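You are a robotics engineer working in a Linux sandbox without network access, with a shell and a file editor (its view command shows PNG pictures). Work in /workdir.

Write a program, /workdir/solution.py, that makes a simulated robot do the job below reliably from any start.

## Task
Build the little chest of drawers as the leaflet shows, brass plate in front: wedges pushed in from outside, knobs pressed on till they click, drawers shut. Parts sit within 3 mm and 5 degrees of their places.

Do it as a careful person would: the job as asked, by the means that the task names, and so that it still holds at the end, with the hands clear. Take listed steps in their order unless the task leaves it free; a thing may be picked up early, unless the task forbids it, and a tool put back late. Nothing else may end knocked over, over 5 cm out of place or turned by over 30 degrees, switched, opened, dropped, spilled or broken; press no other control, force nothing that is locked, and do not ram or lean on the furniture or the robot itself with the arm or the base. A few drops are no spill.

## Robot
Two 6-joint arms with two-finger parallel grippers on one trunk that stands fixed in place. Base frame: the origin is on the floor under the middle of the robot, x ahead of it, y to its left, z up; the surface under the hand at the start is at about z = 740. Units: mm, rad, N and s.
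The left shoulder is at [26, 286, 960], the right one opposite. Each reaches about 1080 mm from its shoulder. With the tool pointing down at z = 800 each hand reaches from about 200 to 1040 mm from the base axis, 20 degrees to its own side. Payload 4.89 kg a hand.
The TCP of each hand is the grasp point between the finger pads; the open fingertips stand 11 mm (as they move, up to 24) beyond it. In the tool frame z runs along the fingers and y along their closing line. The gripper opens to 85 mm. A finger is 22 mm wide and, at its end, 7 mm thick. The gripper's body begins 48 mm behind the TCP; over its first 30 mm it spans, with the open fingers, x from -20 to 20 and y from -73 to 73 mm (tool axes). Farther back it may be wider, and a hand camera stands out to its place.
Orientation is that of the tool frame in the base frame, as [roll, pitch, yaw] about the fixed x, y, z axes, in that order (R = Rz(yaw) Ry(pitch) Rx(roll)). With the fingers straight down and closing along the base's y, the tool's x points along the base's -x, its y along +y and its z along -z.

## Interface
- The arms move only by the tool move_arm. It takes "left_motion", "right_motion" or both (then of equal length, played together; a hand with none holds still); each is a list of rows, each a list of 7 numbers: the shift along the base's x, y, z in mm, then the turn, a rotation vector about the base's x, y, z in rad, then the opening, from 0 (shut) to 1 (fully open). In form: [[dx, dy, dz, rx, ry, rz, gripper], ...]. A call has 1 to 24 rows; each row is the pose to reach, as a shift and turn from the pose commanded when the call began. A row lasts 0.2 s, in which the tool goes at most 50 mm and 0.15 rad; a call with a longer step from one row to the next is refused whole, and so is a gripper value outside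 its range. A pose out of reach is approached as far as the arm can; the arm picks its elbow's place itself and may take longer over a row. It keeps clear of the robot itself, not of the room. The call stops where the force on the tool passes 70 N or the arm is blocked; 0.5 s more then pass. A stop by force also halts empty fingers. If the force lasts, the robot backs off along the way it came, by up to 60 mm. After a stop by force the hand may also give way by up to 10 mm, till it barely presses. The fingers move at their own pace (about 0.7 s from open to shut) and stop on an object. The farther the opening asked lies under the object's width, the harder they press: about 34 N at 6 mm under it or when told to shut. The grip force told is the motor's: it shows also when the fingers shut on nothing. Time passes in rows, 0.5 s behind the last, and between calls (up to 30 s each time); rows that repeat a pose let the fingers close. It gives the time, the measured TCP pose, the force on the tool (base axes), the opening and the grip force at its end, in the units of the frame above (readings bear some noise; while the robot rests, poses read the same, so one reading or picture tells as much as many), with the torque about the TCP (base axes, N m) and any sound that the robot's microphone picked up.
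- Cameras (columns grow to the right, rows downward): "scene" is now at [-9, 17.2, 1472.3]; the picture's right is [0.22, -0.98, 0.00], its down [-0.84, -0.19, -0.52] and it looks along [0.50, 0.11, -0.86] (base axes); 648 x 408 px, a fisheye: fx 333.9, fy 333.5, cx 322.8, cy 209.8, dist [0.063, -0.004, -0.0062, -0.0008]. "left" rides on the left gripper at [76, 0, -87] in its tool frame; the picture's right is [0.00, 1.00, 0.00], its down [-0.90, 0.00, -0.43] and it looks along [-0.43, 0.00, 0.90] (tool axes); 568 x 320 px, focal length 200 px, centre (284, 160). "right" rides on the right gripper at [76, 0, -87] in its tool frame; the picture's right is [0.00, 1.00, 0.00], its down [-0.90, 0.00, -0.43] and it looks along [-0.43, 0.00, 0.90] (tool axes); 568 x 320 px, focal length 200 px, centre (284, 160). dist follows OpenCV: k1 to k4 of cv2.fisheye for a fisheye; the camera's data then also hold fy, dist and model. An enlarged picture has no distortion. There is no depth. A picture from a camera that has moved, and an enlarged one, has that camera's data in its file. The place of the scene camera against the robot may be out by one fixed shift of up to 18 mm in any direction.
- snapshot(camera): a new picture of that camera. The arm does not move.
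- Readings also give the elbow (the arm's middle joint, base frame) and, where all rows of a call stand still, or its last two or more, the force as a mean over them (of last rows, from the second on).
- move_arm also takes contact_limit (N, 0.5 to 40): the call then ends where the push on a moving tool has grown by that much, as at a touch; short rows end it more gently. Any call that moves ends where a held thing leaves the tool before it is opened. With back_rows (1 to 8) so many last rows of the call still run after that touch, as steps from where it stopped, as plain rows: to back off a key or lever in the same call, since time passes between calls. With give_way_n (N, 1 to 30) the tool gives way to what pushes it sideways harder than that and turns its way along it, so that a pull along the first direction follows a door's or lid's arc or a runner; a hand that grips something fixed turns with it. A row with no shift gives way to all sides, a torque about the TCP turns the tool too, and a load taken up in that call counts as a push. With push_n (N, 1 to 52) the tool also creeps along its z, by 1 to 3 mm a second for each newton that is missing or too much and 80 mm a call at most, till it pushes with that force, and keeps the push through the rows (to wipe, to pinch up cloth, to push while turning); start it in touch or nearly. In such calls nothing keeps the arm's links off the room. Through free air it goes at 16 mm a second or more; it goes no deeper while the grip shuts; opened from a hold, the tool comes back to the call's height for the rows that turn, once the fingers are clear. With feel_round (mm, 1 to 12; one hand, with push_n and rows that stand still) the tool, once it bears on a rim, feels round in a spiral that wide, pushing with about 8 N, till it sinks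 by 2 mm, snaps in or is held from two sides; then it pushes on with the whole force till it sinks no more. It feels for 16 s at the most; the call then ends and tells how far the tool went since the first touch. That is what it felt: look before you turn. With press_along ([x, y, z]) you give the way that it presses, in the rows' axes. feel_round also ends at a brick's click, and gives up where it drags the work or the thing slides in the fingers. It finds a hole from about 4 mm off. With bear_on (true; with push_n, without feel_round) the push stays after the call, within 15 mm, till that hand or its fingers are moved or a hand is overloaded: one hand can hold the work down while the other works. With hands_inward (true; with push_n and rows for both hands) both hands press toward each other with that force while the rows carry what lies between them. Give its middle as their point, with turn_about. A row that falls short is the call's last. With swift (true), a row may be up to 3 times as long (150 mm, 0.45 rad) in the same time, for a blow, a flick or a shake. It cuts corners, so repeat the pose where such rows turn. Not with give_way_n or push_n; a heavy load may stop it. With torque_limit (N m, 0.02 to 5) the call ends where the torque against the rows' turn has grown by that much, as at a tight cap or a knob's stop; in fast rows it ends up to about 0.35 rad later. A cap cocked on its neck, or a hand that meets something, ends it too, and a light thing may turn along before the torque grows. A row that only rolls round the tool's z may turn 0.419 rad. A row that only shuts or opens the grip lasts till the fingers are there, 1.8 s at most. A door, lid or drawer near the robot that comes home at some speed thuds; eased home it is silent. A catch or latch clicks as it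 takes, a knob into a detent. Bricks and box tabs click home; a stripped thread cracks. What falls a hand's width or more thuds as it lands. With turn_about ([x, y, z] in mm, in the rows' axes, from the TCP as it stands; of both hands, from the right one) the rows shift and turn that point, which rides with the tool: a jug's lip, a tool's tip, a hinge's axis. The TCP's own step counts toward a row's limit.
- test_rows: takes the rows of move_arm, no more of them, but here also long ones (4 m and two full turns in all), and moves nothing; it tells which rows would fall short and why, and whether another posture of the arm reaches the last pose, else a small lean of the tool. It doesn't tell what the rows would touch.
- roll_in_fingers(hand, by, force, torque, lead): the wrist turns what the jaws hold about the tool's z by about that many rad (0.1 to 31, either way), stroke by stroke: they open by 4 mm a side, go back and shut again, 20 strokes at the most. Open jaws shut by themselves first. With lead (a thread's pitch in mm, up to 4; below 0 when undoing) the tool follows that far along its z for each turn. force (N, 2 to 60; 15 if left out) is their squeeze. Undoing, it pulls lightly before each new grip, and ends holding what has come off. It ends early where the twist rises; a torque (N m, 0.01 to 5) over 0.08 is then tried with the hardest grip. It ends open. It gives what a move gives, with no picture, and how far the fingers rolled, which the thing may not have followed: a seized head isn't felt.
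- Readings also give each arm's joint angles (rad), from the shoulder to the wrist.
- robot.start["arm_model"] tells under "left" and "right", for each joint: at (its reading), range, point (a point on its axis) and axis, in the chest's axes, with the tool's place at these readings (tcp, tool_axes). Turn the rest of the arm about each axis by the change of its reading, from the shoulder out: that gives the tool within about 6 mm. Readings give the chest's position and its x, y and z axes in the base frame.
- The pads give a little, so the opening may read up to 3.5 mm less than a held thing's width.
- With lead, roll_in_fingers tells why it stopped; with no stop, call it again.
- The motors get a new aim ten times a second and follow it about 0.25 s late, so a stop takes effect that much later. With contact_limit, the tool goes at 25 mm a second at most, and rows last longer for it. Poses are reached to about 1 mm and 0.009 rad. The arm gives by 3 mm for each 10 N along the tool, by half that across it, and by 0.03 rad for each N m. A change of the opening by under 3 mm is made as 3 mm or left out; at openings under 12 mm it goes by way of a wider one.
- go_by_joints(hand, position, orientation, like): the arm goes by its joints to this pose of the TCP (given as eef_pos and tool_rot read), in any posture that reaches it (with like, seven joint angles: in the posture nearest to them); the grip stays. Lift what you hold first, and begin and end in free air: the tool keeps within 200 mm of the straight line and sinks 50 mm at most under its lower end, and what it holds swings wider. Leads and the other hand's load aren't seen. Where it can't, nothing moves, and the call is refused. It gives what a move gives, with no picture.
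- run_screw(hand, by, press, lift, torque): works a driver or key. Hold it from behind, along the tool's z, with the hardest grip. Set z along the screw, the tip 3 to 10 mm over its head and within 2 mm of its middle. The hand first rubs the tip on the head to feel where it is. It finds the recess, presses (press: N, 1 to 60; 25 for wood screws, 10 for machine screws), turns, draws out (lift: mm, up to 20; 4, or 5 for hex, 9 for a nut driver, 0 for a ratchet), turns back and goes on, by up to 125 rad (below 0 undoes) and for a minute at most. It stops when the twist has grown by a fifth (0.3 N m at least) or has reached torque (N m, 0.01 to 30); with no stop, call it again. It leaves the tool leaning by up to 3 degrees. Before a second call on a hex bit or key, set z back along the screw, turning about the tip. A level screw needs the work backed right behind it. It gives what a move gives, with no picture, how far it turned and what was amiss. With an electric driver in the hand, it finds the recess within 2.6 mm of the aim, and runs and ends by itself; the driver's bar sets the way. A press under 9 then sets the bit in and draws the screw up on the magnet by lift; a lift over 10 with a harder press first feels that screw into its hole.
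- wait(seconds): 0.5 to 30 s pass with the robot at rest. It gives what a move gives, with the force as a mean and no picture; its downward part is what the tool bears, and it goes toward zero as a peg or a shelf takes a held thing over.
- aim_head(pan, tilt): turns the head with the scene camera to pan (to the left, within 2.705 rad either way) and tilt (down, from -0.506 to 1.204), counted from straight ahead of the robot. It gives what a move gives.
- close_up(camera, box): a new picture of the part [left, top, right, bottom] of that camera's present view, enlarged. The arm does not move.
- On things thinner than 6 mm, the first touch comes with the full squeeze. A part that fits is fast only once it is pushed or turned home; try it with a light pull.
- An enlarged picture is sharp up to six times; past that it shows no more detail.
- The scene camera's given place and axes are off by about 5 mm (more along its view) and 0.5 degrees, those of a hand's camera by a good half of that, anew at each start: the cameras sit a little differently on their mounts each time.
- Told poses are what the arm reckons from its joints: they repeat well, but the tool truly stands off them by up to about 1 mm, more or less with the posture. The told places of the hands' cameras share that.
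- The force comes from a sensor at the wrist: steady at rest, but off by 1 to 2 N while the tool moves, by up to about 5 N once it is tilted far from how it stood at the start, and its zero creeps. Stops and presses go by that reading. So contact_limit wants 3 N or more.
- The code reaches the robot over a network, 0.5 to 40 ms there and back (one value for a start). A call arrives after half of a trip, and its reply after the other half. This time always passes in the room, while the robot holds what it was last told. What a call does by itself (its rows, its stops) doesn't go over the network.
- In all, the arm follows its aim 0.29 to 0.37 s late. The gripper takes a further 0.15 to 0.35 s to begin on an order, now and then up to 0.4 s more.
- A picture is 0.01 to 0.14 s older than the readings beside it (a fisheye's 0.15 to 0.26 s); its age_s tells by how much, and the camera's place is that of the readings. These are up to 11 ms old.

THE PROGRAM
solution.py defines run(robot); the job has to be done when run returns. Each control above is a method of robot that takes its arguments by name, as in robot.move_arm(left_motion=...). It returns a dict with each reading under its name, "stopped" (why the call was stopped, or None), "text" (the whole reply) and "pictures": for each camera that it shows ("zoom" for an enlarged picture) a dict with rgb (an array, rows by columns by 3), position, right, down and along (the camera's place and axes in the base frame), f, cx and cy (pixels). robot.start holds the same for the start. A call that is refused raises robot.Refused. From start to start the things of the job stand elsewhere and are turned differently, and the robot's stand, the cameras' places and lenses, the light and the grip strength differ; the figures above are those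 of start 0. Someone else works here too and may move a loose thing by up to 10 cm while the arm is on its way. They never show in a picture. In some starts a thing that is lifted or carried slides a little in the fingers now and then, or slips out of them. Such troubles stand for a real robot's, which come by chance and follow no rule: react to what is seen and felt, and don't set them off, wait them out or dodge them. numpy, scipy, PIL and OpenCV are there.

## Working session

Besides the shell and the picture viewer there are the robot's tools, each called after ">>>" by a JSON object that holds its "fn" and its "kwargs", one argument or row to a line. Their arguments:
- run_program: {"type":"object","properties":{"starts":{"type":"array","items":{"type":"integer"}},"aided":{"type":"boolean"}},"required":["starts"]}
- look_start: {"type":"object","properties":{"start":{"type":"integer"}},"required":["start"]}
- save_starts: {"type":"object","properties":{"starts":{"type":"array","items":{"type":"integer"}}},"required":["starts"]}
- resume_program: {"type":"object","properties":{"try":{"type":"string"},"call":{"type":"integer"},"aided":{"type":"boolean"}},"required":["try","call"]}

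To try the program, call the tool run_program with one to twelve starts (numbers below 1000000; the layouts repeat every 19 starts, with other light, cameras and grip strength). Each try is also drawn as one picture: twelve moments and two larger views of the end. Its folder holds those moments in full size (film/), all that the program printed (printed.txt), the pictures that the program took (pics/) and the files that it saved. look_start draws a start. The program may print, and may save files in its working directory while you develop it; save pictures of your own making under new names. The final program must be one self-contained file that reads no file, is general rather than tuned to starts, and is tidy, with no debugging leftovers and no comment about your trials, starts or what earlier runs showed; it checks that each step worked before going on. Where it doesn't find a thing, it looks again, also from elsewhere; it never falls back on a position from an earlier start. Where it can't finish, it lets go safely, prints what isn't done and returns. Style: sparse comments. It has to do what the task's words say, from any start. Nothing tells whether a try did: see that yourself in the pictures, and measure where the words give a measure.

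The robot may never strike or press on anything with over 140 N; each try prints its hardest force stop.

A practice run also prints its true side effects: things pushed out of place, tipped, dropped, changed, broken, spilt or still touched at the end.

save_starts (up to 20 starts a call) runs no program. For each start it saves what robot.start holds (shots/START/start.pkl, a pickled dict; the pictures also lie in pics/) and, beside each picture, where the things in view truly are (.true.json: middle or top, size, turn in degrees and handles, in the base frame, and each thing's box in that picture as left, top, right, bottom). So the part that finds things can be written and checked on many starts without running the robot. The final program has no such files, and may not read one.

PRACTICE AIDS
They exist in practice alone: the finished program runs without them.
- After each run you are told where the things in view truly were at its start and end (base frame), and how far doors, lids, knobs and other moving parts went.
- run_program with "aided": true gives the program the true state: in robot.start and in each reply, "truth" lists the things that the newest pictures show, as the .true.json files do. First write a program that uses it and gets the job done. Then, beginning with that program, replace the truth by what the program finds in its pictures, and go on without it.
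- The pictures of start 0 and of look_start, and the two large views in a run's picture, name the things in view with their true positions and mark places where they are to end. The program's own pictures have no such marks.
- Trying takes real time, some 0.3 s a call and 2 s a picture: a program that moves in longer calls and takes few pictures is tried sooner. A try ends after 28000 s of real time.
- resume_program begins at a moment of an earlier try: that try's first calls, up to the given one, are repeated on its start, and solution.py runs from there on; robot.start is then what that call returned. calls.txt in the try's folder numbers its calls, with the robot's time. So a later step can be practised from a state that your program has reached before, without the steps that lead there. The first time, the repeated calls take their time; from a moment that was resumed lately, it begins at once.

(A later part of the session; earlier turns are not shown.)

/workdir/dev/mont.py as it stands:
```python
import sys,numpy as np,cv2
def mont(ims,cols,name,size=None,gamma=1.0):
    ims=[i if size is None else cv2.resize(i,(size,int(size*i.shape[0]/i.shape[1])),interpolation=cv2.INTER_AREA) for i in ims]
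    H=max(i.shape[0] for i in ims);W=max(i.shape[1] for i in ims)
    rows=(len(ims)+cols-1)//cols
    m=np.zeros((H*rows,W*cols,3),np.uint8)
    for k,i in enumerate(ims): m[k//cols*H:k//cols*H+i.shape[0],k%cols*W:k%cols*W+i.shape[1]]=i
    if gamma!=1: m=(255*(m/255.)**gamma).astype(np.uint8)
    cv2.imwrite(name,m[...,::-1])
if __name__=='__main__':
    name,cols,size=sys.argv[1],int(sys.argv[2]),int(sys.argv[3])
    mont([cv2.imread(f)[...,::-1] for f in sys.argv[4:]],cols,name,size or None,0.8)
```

>>> {"fn": "resume_program", "kwargs": {
  "try": "runs/013_start13",
  "call": 217,
  "aided": true
}}

```text
start 13: the program ran to its end; ended at 977 s after 395 calls; force stops 0; side effects: chest drawer2 is still touched; chest knob2 is still touched; picture: runs/016_start13/film.png
truly, at the start (base frame, mm): chest plinth middle [618.0, 128.0, 749.0], turned 140.0 degrees; left chest side middle [891.0, 210.0, 813.0], turned -143.0 degrees; right chest side middle [796.0, 137.0, 813.0], turned -143.0 degrees; chest partition middle [843.0, 173.0, 796.0], turned -143.0 degrees; chest backboard middle [893.0, 108.0, 789.0], turned -143.0 degrees; chest shelf middle [335.0, -95.0, 744.0], turned 56.0 degrees; chest shelf middle [453.0, -179.0, 744.0], turned -134.0 degrees; chest cover board middle [805.0, 349.0, 757.0], turned -134.0 degrees; tusk wedge middle [741.0, -50.0, 747.0], turned -103.0 degrees; tusk wedge middle [672.0, -180.0, 747.0], turned 44.0 degrees; small drawer middle [498.0, 79.0, 758.0], turned -128.0 degrees; small drawer middle [382.0, 22.0, 758.0], turned -146.0 degrees; small drawer middle [595.0, -55.0, 758.0], turned -141.0 degrees; small drawer middle [483.0, -92.0, 758.0], turned -124.0 degrees; drawer knob middle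 [509.0, -228.0, 763.0], turned -127.0 degrees; drawer knob middle [539.0, -251.0, 763.0], turned -127.0 degrees
truly, at the end (base frame, mm): chest plinth middle [652.0, 141.0, 749.0], turned -73.0 degrees; left chest side middle [634.0, 202.0, 809.0], turned -73.0 degrees; right chest side middle [672.0, 80.0, 809.0], turned -73.0 degrees; chest partition middle [647.0, 139.0, 792.0], turned -73.0 degrees; chest backboard middle [689.0, 152.0, 797.0], turned 107.0 degrees; chest shelf middle [639.0, 170.0, 799.0], turned 107.0 degrees; chest shelf middle [658.0, 109.0, 799.0], turned -73.0 degrees; chest cover board middle [652.0, 141.0, 857.0], turned 107.0 degrees; tusk wedge middle [634.0, 200.0, 859.0], turned -73.0 degrees; tusk wedge middle [671.0, 82.0, 859.0], turned 107.0 degrees; small drawer middle [657.0, 109.0, 821.0], turned -73.0 degrees; small drawer middle [657.0, 109.0, 776.0], turned -73.0 degrees; small drawer middle [638.0, 170.0, 776.0], turned -73.0 degrees; small drawer middle [638.0, 170.0, 821.0], turned -73.0 degrees; drawer knob middle [595.0, 157.0, 776.0], turned -73.0 degrees; board holder middle [859.0, 154.0, 751.0], turned -143.0 degrees
mall [-32.2, -5.3, 18.0] small [-32.2, -5.3, 63.0] drawer[-32.9, -78.7, 17.0]
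   unsure knob 0 80 0.14
  measure [0.72, 0.67, 0.77] [189, 255, 187] [ 0.2  0.  -0.6 -0.2  0.5  0. ] [ 1.2 -0.4 -0.1] [-0.   0.7  1. ]
  steady [ 0.47 -0.66 -1.41] [-7.7  2.6 33.1] 0.0
  entry [ 0.19 -0.07  0.43]
   probe [ 0.02 -6.17 -0.08] [ 0.32  0.   -0.1 ] [-3.74 -4.91 32.82]
   probe [-0.11 -4.34  0.12] [ 0.06  0.51 -0.  ] [-3.37 -4.72 32.42]
   probe [-0.08 -2.66  0.32] [ 1.74 -0.15 -0.51] [-3.37 -4.72 32.52]
   probe [-0.28 -1.34 -0.18] [ 2.15 -0.82  0.29] [-3.18 -4.47 32.31]
   probe [-0.09  0.18  0.42] [ 2.28 -0.44 -0.31] [-3.78 -4.69 32.42]
   probe [0.   1.1  0.12] [ 2.66 -2.14  0.69] [-3.43 -4.28 32.31]
   probe [0.   1.42 0.11] [ 2.92 -4.23  0.9 ] [-3.37 -3.77 32.21]
   probe [-0.25  1.6  -0.18] [ 2.58 -6.54  1.1 ] [-3.15 -3.11 32.11]
  HEARD heard: snap
   probe [-0.04  2.9   0.21] [ 4.89 -8.46 -0.41] [-3.34 -2.73 31.71]
   probe [-0.04  4.17 -0.09] [  4.87 -10.77   0.6 ] [-3.19 -1.94 31.81]
   probe [-0.17  4.74  0.01] [  4.11 -13.68  -1.2 ] [-3.28 -0.64 31.81]
   probe [-0.55  5.49  0.01] [  3.87 -16.02   0.5 ] [-2.6   1.45 31.21]
   probe [-0.71  5.97  0.01] [  4.22 -16.87   0.9 ] [-2.69  2.43 30.81]
   probe [-0.96  7.11  0.21] [  3.41 -19.66   1.41] [-2.23  4.48 30.6 ]
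   probe [-0.93  7.2   0.21] [  1.87 -14.1   -0.79] [-2.7   4.01 30.8 ]
   probe [-1.    7.33  0.11] [  2.72 -11.85   0.5 ] [-2.67  4.42 30.4 ]
   probe [-0.84  7.17  0.31] [ 1.05 -5.41 -1.8 ] [-2.48  4.04 30.8 ]
   probe [-0.87  7.07  0.01] [ 1.24 -2.62 -0.5 ] [-2.54  3.85 31.1 ]
  left [-0.73  6.98 -0.18 -0.43  0.02 -0.32] [-4.1 -3.2 -1.7]
  watch 22 [  0.55 220.    30.   310.     1.85   0.72]
      TRUE [652.0, 141.0, 749.0] -73.0 left s[-63.6, 0.6, 51.0] right [64.2, 1.3, 51.0] partit[0.5, -5.4, 34.0] shelf[-31.5, -4.0, 41.0] shelf[32.4, -3.6, 41.0] cover [0.0, -0.0, 99.0] tusk w[-61.7, 0.0, 101.0] tusk w[62.0, 0.9, 101.0] small [32.1, -4.6, 63.0] small [32.1, -4.6, 18.0] small [-31.8, -4.9, 18.0] small [-31.8, -4.9, 63.0] drawer[-32.0, -49.8, 18.0]
      TRUE [652.0, 141.0, 749.0] -73.0 left s[-63.6, 0.6, 51.0] right [64.2, 1.3, 51.0] partit[0.5, -5.4, 34.0] backbo[0.3, 38.6, 39.0] shelf[-31.5, -4.0, 41.0] shelf[32.4, -3.6, 41.0] cover [0.0, -0.0, 99.0] tusk w[-61.7, 0.0, 101.0] tusk w[62.0, 0.9, 101.0] small [32.1, -4.6, 63.0] small [32.1, -4.6, 18.0] small [-31.8, -4.9, 18.0] small [-31.8, -4.9, 63.0]
   unsure knob 1 0 0.0
   unsure knob 0 80 0.19
Not done: the knob is not where it was
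```

```bash
cd /workdir && awk '!(/TRUE/ && prev ~ /TRUE/) {print} {prev=$0}' runs/016_start13/printed.txt | grep -v "probe" | cut -c1-330 | head -150
```

```text
== call 217 clock 355.8 real 1: wedge
take wedge left 0.36 [741.83 -51.39 739.65]
      TRUE [644.0, 139.0, 749.0] -72.0 left s[-63.9, 0.8, 51.0] right [63.6, 1.4, 51.0] partit[0.4, -5.4, 34.0] cover [0.3, 1.0, 99.0]
  inspect wedge 0.77 152 [-1.03  1.4   0.02  0.06 -0.02  0.17]
  at grasp [-0.26  0.35 -0.26] [-1.3  1.2 -0.1]
  width 13.9 [-1.2  0.6 -0.4]
  watch 22 [ -0.52  60.    45.   310.     0.73   0.66]
      TRUE [644.0, 139.0, 749.0] -72.0 left s[-63.9, 0.8, 51.0] right [63.6, 1.4, 51.0] partit[0.4, -5.4, 34.0] cover [0.3, 1.0, 99.0] tusk w[-109.4, -0.2, 103.0]
  measure [0.69, 0.68, 0.66, 0.75] [268, 179, 160, 116] [ 0.6 -0.4  0.6  0.4  0.2  0.1] [1.  0.4 0.4] [-0.1  0.5 -1.1]
  entry [-0.17 -0.29  0.32]
  left [-12.65   0.02   1.31  -0.18  -0.06   0.24] [-2.3  0.3  0. ]
      TRUE [644.0, 139.0, 749.0] -72.0 left s[-63.9, 0.8, 51.0] right [64.5, 1.1, 51.0] partit[0.4, -5.4, 34.0] cover [0.3, 1.0, 99.0] tusk w[-75.3, 1.3, 102.0]
  measure [0.67, 0.67, 0.78, 0.47] [261, 182, 91, 42] [-0.3  0.1 -0.4 -0.3 -0.   0. ] [-0.3 -0.8  0. ] [ 0.5  0.3 -0.8]
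  seen [-13.43   0.06   0.85  -0.25  -0.26   0.43]
      TRUE [644.0, 139.0, 749.0] -72.0 left s[-63.9, 0.8, 51.0] right [63.6, 1.4, 51.0] partit[0.4, -5.4, 34.0] cover [-0.6, 1.3, 99.0] tusk w[-75.6, 0.4, 101.0]
  measure [0.66, 0.67, 0.7, 0.8] [236, 259, 146, 116] [ 0.1  0.  -1.2  0.4 -0.3  0.1] [ 0.   0.5 -0.2] [-0.4 -0.1 -0.5]
  sits [ 0.11  0.14 -0.22  0.1   0.01  0.42]
  steady [-0.49  0.36 -1.08] [-8.1 -3.3 31.7] 20.0
  pushed (10, 0) [ 3.75  1.68 -1.16] [-1.8  0.7 -0.5]
  watch 39 [ -0.19  60.    45.   230.     1.11   0.55]
      TRUE [647.0, 138.0, 749.0] -72.0 left s[-64.2, -0.2, 51.0] right [64.2, 0.2, 51.0] partit[0.4, -5.4, 34.0] cover [0.3, 1.0, 99.0] tusk w[-62.0, 0.2, 101.0]
  measure [0.77, 0.8, 0.75, 0.94] [232, 167, 96, 26] [ 2.3 -2.3 -0.2  0.5  0.2 -0.3] [ 2.5 -1.4 -0.3] [ 0.1  0.3 -0.2]
  sits [ 0.8  -0.64  0.13 -0.01  0.6  -0.3 ]
== call 280 clock 442.1 real 134: wedge
take wedge right 0.28 [ 674.33 -183.48  739.85]
      TRUE [647.0, 138.0, 749.0] -72.0 left s[-64.2, -0.2, 51.0] right [64.2, 0.2, 51.0] partit[0.4, -5.4, 34.0] cover [0.3, 1.0, 99.0] tusk w[-62.0, 0.2, 101.0]
  inspect wedge 0.81 198 [-3.25  3.47  0.76 -0.03  0.03 -1.62]
  at grasp [-0.43 -0.57  0.1 ] [-1.3 -1.  -0.5]
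  width 13.9 [-0.9 -0.9 -0.5]
  watch 30 [ -0.52 340.    45.   310.     0.73   0.66]
      TRUE [647.0, 138.0, 749.0] -72.0 left s[-64.2, -0.2, 51.0] right [64.2, 0.2, 51.0] partit[0.4, -5.4, 34.0] cover [0.3, 1.0, 99.0] tusk w[-62.0, 0.2, 101.0] tusk w[109.7, 1.1, 103.0]
  measure [0.61, 0.78, 0.77, 0.7] [281, 175, 187, 115] [-0.9  1.  -0.2 -0.9 -0.4 -0.2] [-0.6  0.9  0.2] [-0.7  0.4 -0.5]
  entry [-0.32  0.43 -0.15]
  left [12.97 -0.01  1.22  0.3  -0.05 -0.31] [-1.1 -0.7 -1.3]
      TRUE [647.0, 138.0, 749.0] -72.0 left s[-64.2, -0.2, 51.0] right [64.2, 0.2, 51.0] partit[0.4, -5.4, 34.0] cover [0.3, 1.0, 99.0] tusk w[-62.0, 0.2, 101.0] tusk w[74.9, 0.9, 102.0]
  measure [0.59, 0.79, 0.61, 0.74] [269, 193, 103, 77] [ 0.2  0.2 -0.4 -0.1 -0.1 -0.5] [ 0.5  0.  -0.2] [-0.1  0.2 -0.6]
  seen [12.75  0.03  1.08  0.26 -0.19 -0.83]
      TRUE [647.0, 138.0, 749.0] -72.0 left s[-64.2, -0.2, 51.0] right [64.2, 0.2, 51.0] partit[0.4, -5.4, 34.0] cover [0.3, 1.0, 99.0] tusk w[-62.0, 0.2, 101.0] tusk w[74.9, 0.9, 101.0]
  measure [0.6, 0.78, 0.79, 0.77] [249, 252, 142, 114] [ 0.1  0.  -1.2 -0.3 -0.1  0.9] [-0.1 -0.3 -0. ] [-1.4  0.7 -0.2]
  sits [-0.51  0.15 -0.09  0.33 -0.48  0.01]
  steady [ 0.61 -1.48 -1.6 ] [-6.3 -0.1 32.1] 20.0
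  pushed (10, 0) [-2.12  1.01 -1.16] [-0.6 -0.5 -0.6]
  watch 50 [ -0.25  20.    45.   230.     1.01   0.6 ]
      TRUE [648.0, 140.0, 749.0] -72.0 left s[-63.2, -0.5, 51.0] right [64.2, 0.2, 51.0] partit[0.4, -5.4, 34.0] cover [0.0, 0.0, 99.0] tusk w[-62.3, -0.8, 101.0] tusk w[62.0, -0.2, 101.0]
   unsure wedge 0 10 0.84
  measure [0.59, 0.81, 0.84] [318, 157, 107] [-0.4  2.1 -0.1  0.1 -0.2 -0.1] [ 0.4  2.  -0. ] [-0.9  0.4 -0.1]
  sits [-0.27 -0.9  -0.13  0.35  0.08 -0.09]
== call 345 clock 534.5 real 277: shelf
take shelf left 0.47 [ 337.51 -102.47  739.72]
      TRUE [648.0, 140.0, 749.0] -72.0 left s[-63.2, -0.5, 51.0] right [64.2, 0.2, 51.0] partit[0.4, -5.4, 34.0] cover [0.0, 0.0, 99.0] tusk w[-62.3, -0.8, 101.0] tusk w[62.0, -0.2, 101.0]
  inspect shelf 0.79 156 [-2.55  7.76  0.75  0.    0.   -0.38]
  at grasp [ 0.27  0.23 -0.16] [-0.8  0.   0.2]
  width 58.3 [-1.  -0.1  0.3]
  watch 14 [ -1.13 120.    45.   310.     0.41   0.58]
      TRUE [648.0, 140.0, 749.0] -72.0 left s[-63.2, -0.5, 51.0] right [64.2, 0.2, 51.0] partit[0.4, -5.4, 34.0] backbo[-0.3, 37.9, 39.0] shelf[-31.8, -104.3, 41.0] cover [0.0, 0.0, 99.0] tusk w[-62.3, -0.8, 101.0] tusk w[62.0, -0.2, 101.0]
  measure [0.68, 0.8, 0.45, 0.73] [325, 214, 111, 139] [-0.1  0.2 -0.   0.   0.4  0.2] [-0.2  0.7  0.1] [ 0.1 -0.6 -0.4]
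  entry [0.09 0.44 0.03]
  left [ -0.21 -38.35  -0.18  -0.09  -0.2   -0.27] [-1.   0.4 -0.2]
      TRUE [648.0, 140.0, 749.0] -72.0 left s[-64.2, -0.2, 51.0] right [64.2, 0.2, 51.0] partit[0.4, -5.4, 34.0] backbo[-0.3, 37.9, 39.0] shelf[-32.2, -44.2, 41.0] cover [0.0, 0.0, 99.0] tusk w[-62.0, 0.2, 101.0] tusk w[62.0, -0.2, 101.0]
   unsure shelf 1 17 0.63
  measure [0.68, 0.65, 0.69] [333, 201, 114] [-1.7 -0.2  1.2 -0.3  0.6  0. ] [ 0.4 -0.3 -0.5] [-0.1 -0.5  0.5]
  seen [ -0.81 -40.31   1.61  -0.84  -0.3   -0.05]
      TRUE [648.0, 140.0, 749.0] -72.0 left s[-64.2, -0.2, 51.0] right [64.2, 0.2, 51.0] partit[0.4, -5.4, 34.0] backbo[-0.3, 37.9, 39.0] shelf[-32.2, -44.2, 41.0] cover [0.0, 0.0, 99.0] tusk w[-62.0, 0.2, 101.0] tusk w[62.0, -0.2, 101.0]
  measure [0.65, 0.72, 0.56, 0.72] [298, 337, 86, 109] [ 1.6  0.6 -2.   0.4 -0.2 -0. ] [-0.2  0.3  0.3] [-0.2 -0.7 -0. ]
  sits [-0.44 -0.68 -0.79 -0.35  0.06  0.  ]
  pushed (42, 0) [-0.    0.95 -0.01] [-1.7  1.2  0.4]
      TRUE [648.0, 140.0, 749.0] -72.0 left s[-64.2, -0.2, 51.0] right [64.2, 0.2, 51.0] partit[0.4, -5.4, 34.0] backbo[-0.3, 37.9, 39.0] shelf[-32.2, -5.3, 41.0] cover [0.0, 0.0, 99.0] tusk w[-62.0, 0.2, 101.0] tusk w[62.0, -0.2, 101.0]
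   unsure shelf 1 0 0.0
  measure [0.68, 0.72, 0.57] [347, 505, 97] [-1.5 -0.5  0.3 -0.1  0.1  0. ] [-0.9 -0.5  0.1] [ 1.  -0.3  0.1]
  sits [-0.13 -0.49  0.28 -0.25  0.01  0.07]
== call 379 clock 590.5 real 346: shelf
take shelf left 0.67 [ 456.66 -184.83  739.54]
      TRUE [648.0, 140.0, 749.0] -72.0 left s[-64.2, -0.2, 51.0] right [64.2, 0.2, 51.0] partit[0.4, -5.4, 34.0] shelf[-32.2, -5.3, 41.0] cover [0.0, 0.0, 99.0] tusk w[-62.0, 0.2, 101.0] tusk w[62.0, -0.2, 101.0]
  inspect shelf 0.8 156 [-3.4   6.74  0.85  0.01  0.01 -0.26]
  at grasp [ 0.41 -0.28 -0.17] [-1.2  0.1  0.2]
  width 58.0 [-1.1  0.   0.8]
  watch 16 [ -1.04 120.    45.   310.     0.37   0.83]
      TRUE [648.0, 140.0, 749.0] -72.0 left s[-64.2, -0.2, 51.0] right [64.2, 0.2, 51.0] partit[0.4, -5.4, 34.0] backbo[-0.3, 37.9, 39.0] shelf[-32.2, -5.3, 41.0] shelf[32.7, -103.2, 41.0] cover [0.0, 0.0, 99.0] tusk w[-62.0, 0.2, 101.0] tusk w[62.0, -0.2, 101.0]
  measure [0.73, 0.81, 0.47, 0.76] [414, 249, 146, 140] [ 0.5  0.4 -0.5 -0.1  0.2  0.1] [ 0.7  0.7 -0.1] [ 0.  -2.   0.1]
  entry [-0.3   0.02  0.15]
  left [ -0.29 -38.21   0.19   0.13  -0.15   0.09] [-1.4  0.7 -0.5]
      TRUE [648.0, 140.0, 749.0] -72.0 left s[-64.2, -0.2, 51.0] right [64.2, 0.2, 51.0] partit[0.4, -5.4, 34.0] backbo[-0.3, 37.9, 39.0] shelf[-32.2, -5.3, 41.0] shelf[32.0, -44.0, 41.0] cover [0.3, 1.0, 99.0] tusk w[-62.0, 0.2, 101.0] tusk w[62.0, -0.2, 101.0]
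   unsure shelf 1 26 0.44
  measure [0.73, 0.66, 0.74] [344, 282, 111] [-1.7 -0.3  1.2 -0.3  0.7 -0. ] [-0.2 -0.5  0.3] [ 0.3 -1.5 -0.3]
  seen [ -1.08 -39.61   1.05  -0.56  -0.15   0.04]
      TRUE [648.0, 140.0, 749.0] -72.0 left s[-64.2, -0.2, 51.0] right [64.2, 0.2, 51.0] partit[0.4, -5.4, 34.0] shelf[-32.2, -5.3, 41.0] shelf[32.0, -44.0, 41.0] cover [0.3, 1.0, 99.0] tusk w[-62.0, 0.2, 101.0] tusk w[62.0, -0.2, 101.0]
  measure [0.69, 0.72, 0.47, 0.76] [275, 441, 93, 109] [ 1.1 -0.3 -1.4  0.6 -0.3  0.2] [ 0.  -0.1 -0.1] [ 0.2 -1.1 -0.6]
  sits [-0.56 -0.68 -0.26 -0.01  0.36  0.13]
  pushed (42, 0) [-0.62  0.74  0.33] [-1.4  1.3  0.3]
      TRUE [648.0, 140.0, 749.0] -72.0 left s[-64.2, -0.2, 51.0] right [64.2, 0.2, 51.0] partit[0.4, -5.4, 34.0] backbo[-0.3, 37.9, 39.0] shelf[-32.2, -5.3, 41.0] shelf[32.0, -5.1, 41.0] cover [0.3, 1.0, 99.0] tusk w[-62.0, 0.2, 101.0] tusk w[62.0, -0.2, 101.0]
   unsure shelf 1 0 0.0
  measure [0.76, 0.69, 0.53] [467, 617, 97] [-2.  -0.7 -0.1  0.1  0.  -0. ] [-0.5 -0.4 -0.6] [ 0.9 -0.5  0.3]
  sits [-0.14 -1.44  0.48  0.04  0.11  0.16]
== call 416 clock 650.2 real 432: drawer
take drawer left 0.22 [482.81 -90.75 740.02]
      TRUE [648.0, 140.0, 749.0] -72.0 left s[-64.2, -0.2, 51.0] right [64.2, 0.2, 51.0] partit[0.4, -5.4, 34.0] shelf[-32.2, -5.3, 41.0] shelf[32.0, -5.1, 41.0] cover [0.3, 1.0, 99.0] tusk w[-62.0, 0.2, 101.0] tusk w[62.0, -0.2, 101.0]
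  inspect drawer 0.89 373 [ 0.2  -0.54 -0.03 -0.03 -0.05  0.1 ]
  at grasp [-0.47 -0.29  0.3 ] [-1.3  0.6  0.6]
  width 50.8 [-1.5  0.3  0.4]
  watch 16 [ -1.5  120.    45.   310.     0.27   0.62]
      TRUE [648.0, 140.0, 749.0] -72.0 left s[-64.2, -0.2, 51.0] right [64.2, 0.2, 51.0] partit[0.4, -5.4, 34.0] backbo[-0.3, 37.9, 39.0] shelf[-32.2, -5.3, 41.0] shelf[32.0, -5.1, 41.0] cover [0.3, 1.0, 99.0] tusk w[-62.0, 0.2, 101.0] tusk w[62.0, -0.2, 101.0]
  measure [0.67, 0.84, 0.8, 0.89] [767, 179, 247, 298] [-0.2  0.3  0.1 -0.2  0.2  0.2] [1.  1.  0.7] [ 0.2 -0.8 -0.3]
  entry [-0.48 -0.24 -0.06]
  left [ -0.26 -41.95  -0.17  -0.    -0.46  -0.1 ] [-1.3  0.6 -0.5]
      TRUE [648.0, 140.0, 749.0] -72.0 left s[-64.2, -0.2, 51.0] right [64.2, 0.2, 51.0] partit[0.4, -5.4, 34.0] shelf[-32.2, -5.3, 41.0] shelf[32.0, -5.1, 41.0] cover [0.3, 1.0, 99.0] tusk w[-62.0, 0.2, 101.0] tusk w[62.0, -0.2, 101.0] small [-32.2, -47.4, 63.0]
  measure [0.68, 0.71, 0.72, 0.9] [790, 291, 51, 156] [-0.  -0.5 -0.  -0.2  0.2 -0.1] [ 0.1 -0.6 -0.2] [ 0.1 -0.7 -0.2]
  seen [ -0.08 -42.3    0.03  -0.25  -0.62   0.1 ]
      TRUE [648.0, 140.0, 749.0] -72.0 left s[-64.2, -0.2, 51.0] right [64.2, 0.2, 51.0] partit[0.4, -5.4, 34.0] shelf[-32.2, -5.3, 41.0] shelf[32.0, -5.1, 41.0] cover [0.3, 1.0, 99.0] tusk w[-62.0, 0.2, 101.0] tusk w[62.0, -0.2, 101.0] small [-32.5, -48.3, 62.0]
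  measure [0.62, 0.7, 0.73, 0.78] [660, 747, 135, 209] [-0.7 -0.1 -1.3  1.4 -2.4 -0.1] [-0.5 -0.1  0.1] [ 0.8 -0.4 -0.4]
  sits [-0.27 -0.36 -1.35  2.39 -0.   -0.2 ]
  pushed (42, 0) [-0.24  0.7  -0.39] [-1.7  1.   0.8]
      TRUE [648.0, 140.0, 749.0] -72.0 left s[-64.2, -0.2, 51.0] right [64.2, 0.2, 51.0] partit[0.4, -5.4, 34.0] backbo[0.0, 38.9, 39.0] shelf[-31.9, -4.4, 41.0] shelf[32.0, -5.1, 41.0] cover [0.3, 1.0, 99.0] tusk w[-62.0, 0.2, 101.0] tusk w[62.0, -0.2, 101.0] small [-32.2, -5.3, 63.0]
   unsure drawer 1 0 0.0
  measure [0.68, 0.67, 0.98] [800, 821, 38] [ 0.6  0.4 -0.  -0.  -0.  -0.1] [ 0.1  0.1 -0.1] [ 0.7 -0.5 -0.1]
  sits [-0.13  0.65  0.11 -0.05 -0.01 -0.08]
== call 451 clock 709.5 real 546: drawer
take drawer left 0.23 [499.28  72.97 739.45]
      TRUE [648.0, 140.0, 749.0] -72.0 left s[-64.2, -0.2, 51.0] right [64.2, 0.2, 51.0] partit[0.4, -5.4, 34.0] shelf[-31.9, -4.4, 41.0] shelf[32.0, -5.1, 41.0] cover [0.3, 1.0, 99.0] tusk w[-62.0, 0.2, 101.0] tusk w[62.0, -0.2, 101.0] small [-32.2, -5.3, 63.0]
  inspect drawer 0.89 375 [-1.51  6.62  0.54 -0.   -0.03 -0.22]
  at grasp [-0.14  0.01 -0.21] [-2.1  0.9  0.4]
  width 50.8 [-1.7  1.   0.7]
  watch 16 [ -1.33 120.    45.   310.     0.27   0.87]
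      TRUE [648.0, 140.0, 749.0] -72.0 left s[-64.2, -0.2, 51.0] right [64.2, 0.2, 51.0] partit[0.4, -5.4, 34.0] backbo[0.0, 38.9, 39.0] shelf[-31.9, -4.4, 41.0] shelf[32.0, -5.1, 41.0] cover [0.3, 1.0, 99.0] tusk w[-62.0, 0.2, 101.0] tusk w[62.0, -0.2, 101.0] small [-32.2, -5.3, 63.0]
  measure [0.71, 0.78, 0.81, 0.9] [859, 184, 254, 293] [ 0.2 -0.2  0.5 -0.3  0.  -0.3] [ 0.1  0.4 -0.1] [ 0.1 -0.7 -0.1]
  entry [-0.03  0.34 -0.88]
  left [  0.14 -42.75   0.12  -0.15  -0.18  -0.13] [-0.6  0.3  0.3]
      TRUE [648.0, 140.0, 749.0] -72.0 left s[-64.2, -0.2, 51.0] right [64.2, 0.2, 51.0] partit[0.4, -5.4, 34.0] shelf[-31.9, -4.4, 41.0] shelf[32.0, -5.1, 41.0] cover [0.3, 1.0, 99.0] tusk w[-62.0, 0.2, 101.0] tusk w[62.0, -0.2, 101.0] small [31.7, -48.1, 63.0] small [-32.2, -5.3, 63.0]
  measure [0.72, 0.63, 0.76, 0.87] [672, 306, 54, 157] [-0.3 -0.2 -0.2 -0.1  0.1 -0.1] [-0.4 -1.  -0. ] [ 0.7 -0.3 -0. ]
  seen [ -0.5  -42.31   0.    -0.25  -0.31  -0.05]
      TRUE [648.0, 140.0, 749.0] -72.0 left s[-64.2, -0.2, 51.0] right [64.2, 0.2, 51.0] partit[0.4, -5.4, 34.0] shelf[-31.9, -4.4, 41.0] shelf[32.0, -5.1, 41.0] cover [0.3, 1.0, 99.0] tusk w[-62.0, 0.2, 101.0] tusk w[62.0, -0.2, 101.0] small [31.4, -49.1, 62.0] small [-32.2, -5.3, 62.0]
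  measure [0.71, 0.72, 0.68, 0.79] [594, 751, 139, 212] [-0.5  0.1 -1.4  1.1 -2.5  0.3] [0.  0.4 0. ] [ 0.6 -0.5 -0.2]
  sits [-0.58 -1.03 -1.47  2.57 -0.12  0.09]
  pushed (42, 0) [ 0.17  0.94 -0.52] [-2.   1.1  0.5]
      TRUE [648.0, 140.0, 749.0] -72.0 left s[-64.2, -0.2, 51.0] right [64.2, 0.2, 51.0] partit[0.4, -5.4, 34.0] backbo[0.0, 38.9, 39.0] shelf[-31.9, -4.4, 41.0] shelf[32.3, -4.2, 41.0] cover [0.3, 1.0, 99.0] tusk w[-62.0, 0.2, 101.0] tusk w[62.3, 0.8, 101.0] small [32.0, -5.1, 63.0] small [-32.2, -5.3, 63.0]
   unsure drawer 1 22 0.98
  measure [0.74, 0.71, 0.97] [827, 907, 38] [ 0.7  0.4 -0.  -0.  -0.  -0. ] [-0.1 -0.1 -0.2] [ 0.8  0.  -0.1]
  sits [-0.08  0.96  0.11 -0.02  0.07  0.02]
== call 488 clock 773.2 real 666: drawer
take drawer left 0.22 [597.51 -59.43 739.42]
      TRUE [648.0, 140.0, 749.0] -72.0 left s[-64.2, -0.2, 51.0] right [64.2, 0.2, 51.0] partit[0.4, -5.4, 34.0] shelf[-31.9, -4.4, 41.0] shelf[32.3, -4.2, 41.0] cover [0.3, 1.0, 99.0] tusk w[-62.0, 0.2, 101.0] tusk w[62.3, 0.8, 101.0] small [32.0, -5.1, 63.0] small [-32.2, -5.3, 63.0]
  inspect drawer 0.89 375 [-2.63  5.02  0.56 -0.06 -0.02 -0.07]
  at grasp [ 0.53 -0.48 -0.08] [-2.3  0.5 -0.8]
  width 50.8 [-1.7  0.3  0.3]
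  watch 11 [ -1.62 120.    45.   310.     0.27   0.49]
      TRUE [648.0, 140.0, 749.0] -72.0 left s[-64.2, -0.2, 51.0] right [64.2, 0.2, 51.0] partit[0.4, -5.4, 34.0] backbo[0.0, 38.9, 39.0] shelf[-31.9, -4.4, 41.0] shelf[32.3, -4.2, 41.0] cover [0.3, 1.0, 99.0] tusk w[-62.0, 0.2, 101.0] tusk w[62.3, 0.8, 101.0] small [32.0, -5.1, 63.0] small [-32.2, -5.3, 63.0]
  measure [0.72, 0.63, 0.79, 0.87] [526, 172, 245, 294] [ 0.3  0.1  0.2 -0.2 -0.1  0.1] [0.6 0.7 0.2] [ 0.7 -1.7 -0.3]
  entry [ 0.32 -0.8  -0.04]
  left [  0.15 -42.32   0.73  -0.17  -0.16   0.29] [-2.5 -0.5  0.7]
      TRUE [648.0, 140.0, 749.0] -72.0 left s[-64.2, -0.2, 51.0] right [64.2, 0.2, 51.0] partit[0.4, -5.4, 34.0] shelf[-31.9, -4.4, 41.0] shelf[32.3, -4.2, 41.0] cover [0.3, 1.0, 99.0] tusk w[-62.0, 0.2, 101.0] tusk w[62.3, 0.8, 101.0] small [32.0, -5.1, 63.0] small [-31.6, -48.6, 18.0] small [-32.2, -5.3, 63.0]
  measure [0.71, 0.72, 0.82, 0.84] [493, 283, 70, 202] [-0.2  0.1 -0.5 -0.2  0.3  0. ] [ 0.2 -0.3 -0.1] [ 0.1 -0.8 -0.2]
```

```bash
cd /workdir && ls runs/016_start13/seen | tail -32; python3 dev/mont.py pics/m.png 2 800 $(ls runs/016_start13/seen/*knob*)
```

```text
0456_inspect_drawer.jpg
0469_drawer_0.jpg
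0469_drawer_1.jpg
0477_drawer_0.jpg
0477_drawer_1.jpg
0482_drawer_0.jpg
0482_drawer_1.jpg
0488_drawer_0.jpg
0488_drawer_1.jpg
0493_inspect_drawer.jpg
0506_drawer_0.jpg
0506_drawer_1.jpg
0514_drawer_0.jpg
0514_drawer_1.jpg
0519_drawer_0.jpg
0519_drawer_1.jpg
0525_drawer_0.jpg
0525_drawer_1.jpg
0530_inspect_drawer.jpg
0543_drawer_0.jpg
0543_drawer_1.jpg
0551_drawer_0.jpg
0551_drawer_1.jpg
0556_drawer_0.jpg
0556_drawer_1.jpg
0562_drawer_0.jpg
0562_drawer_1.jpg
0567_inspect_knob.jpg
0581_knob_0.jpg
0581_knob_1.jpg
0612_lost_knob_0.jpg
0612_lost_knob_1.jpg
```

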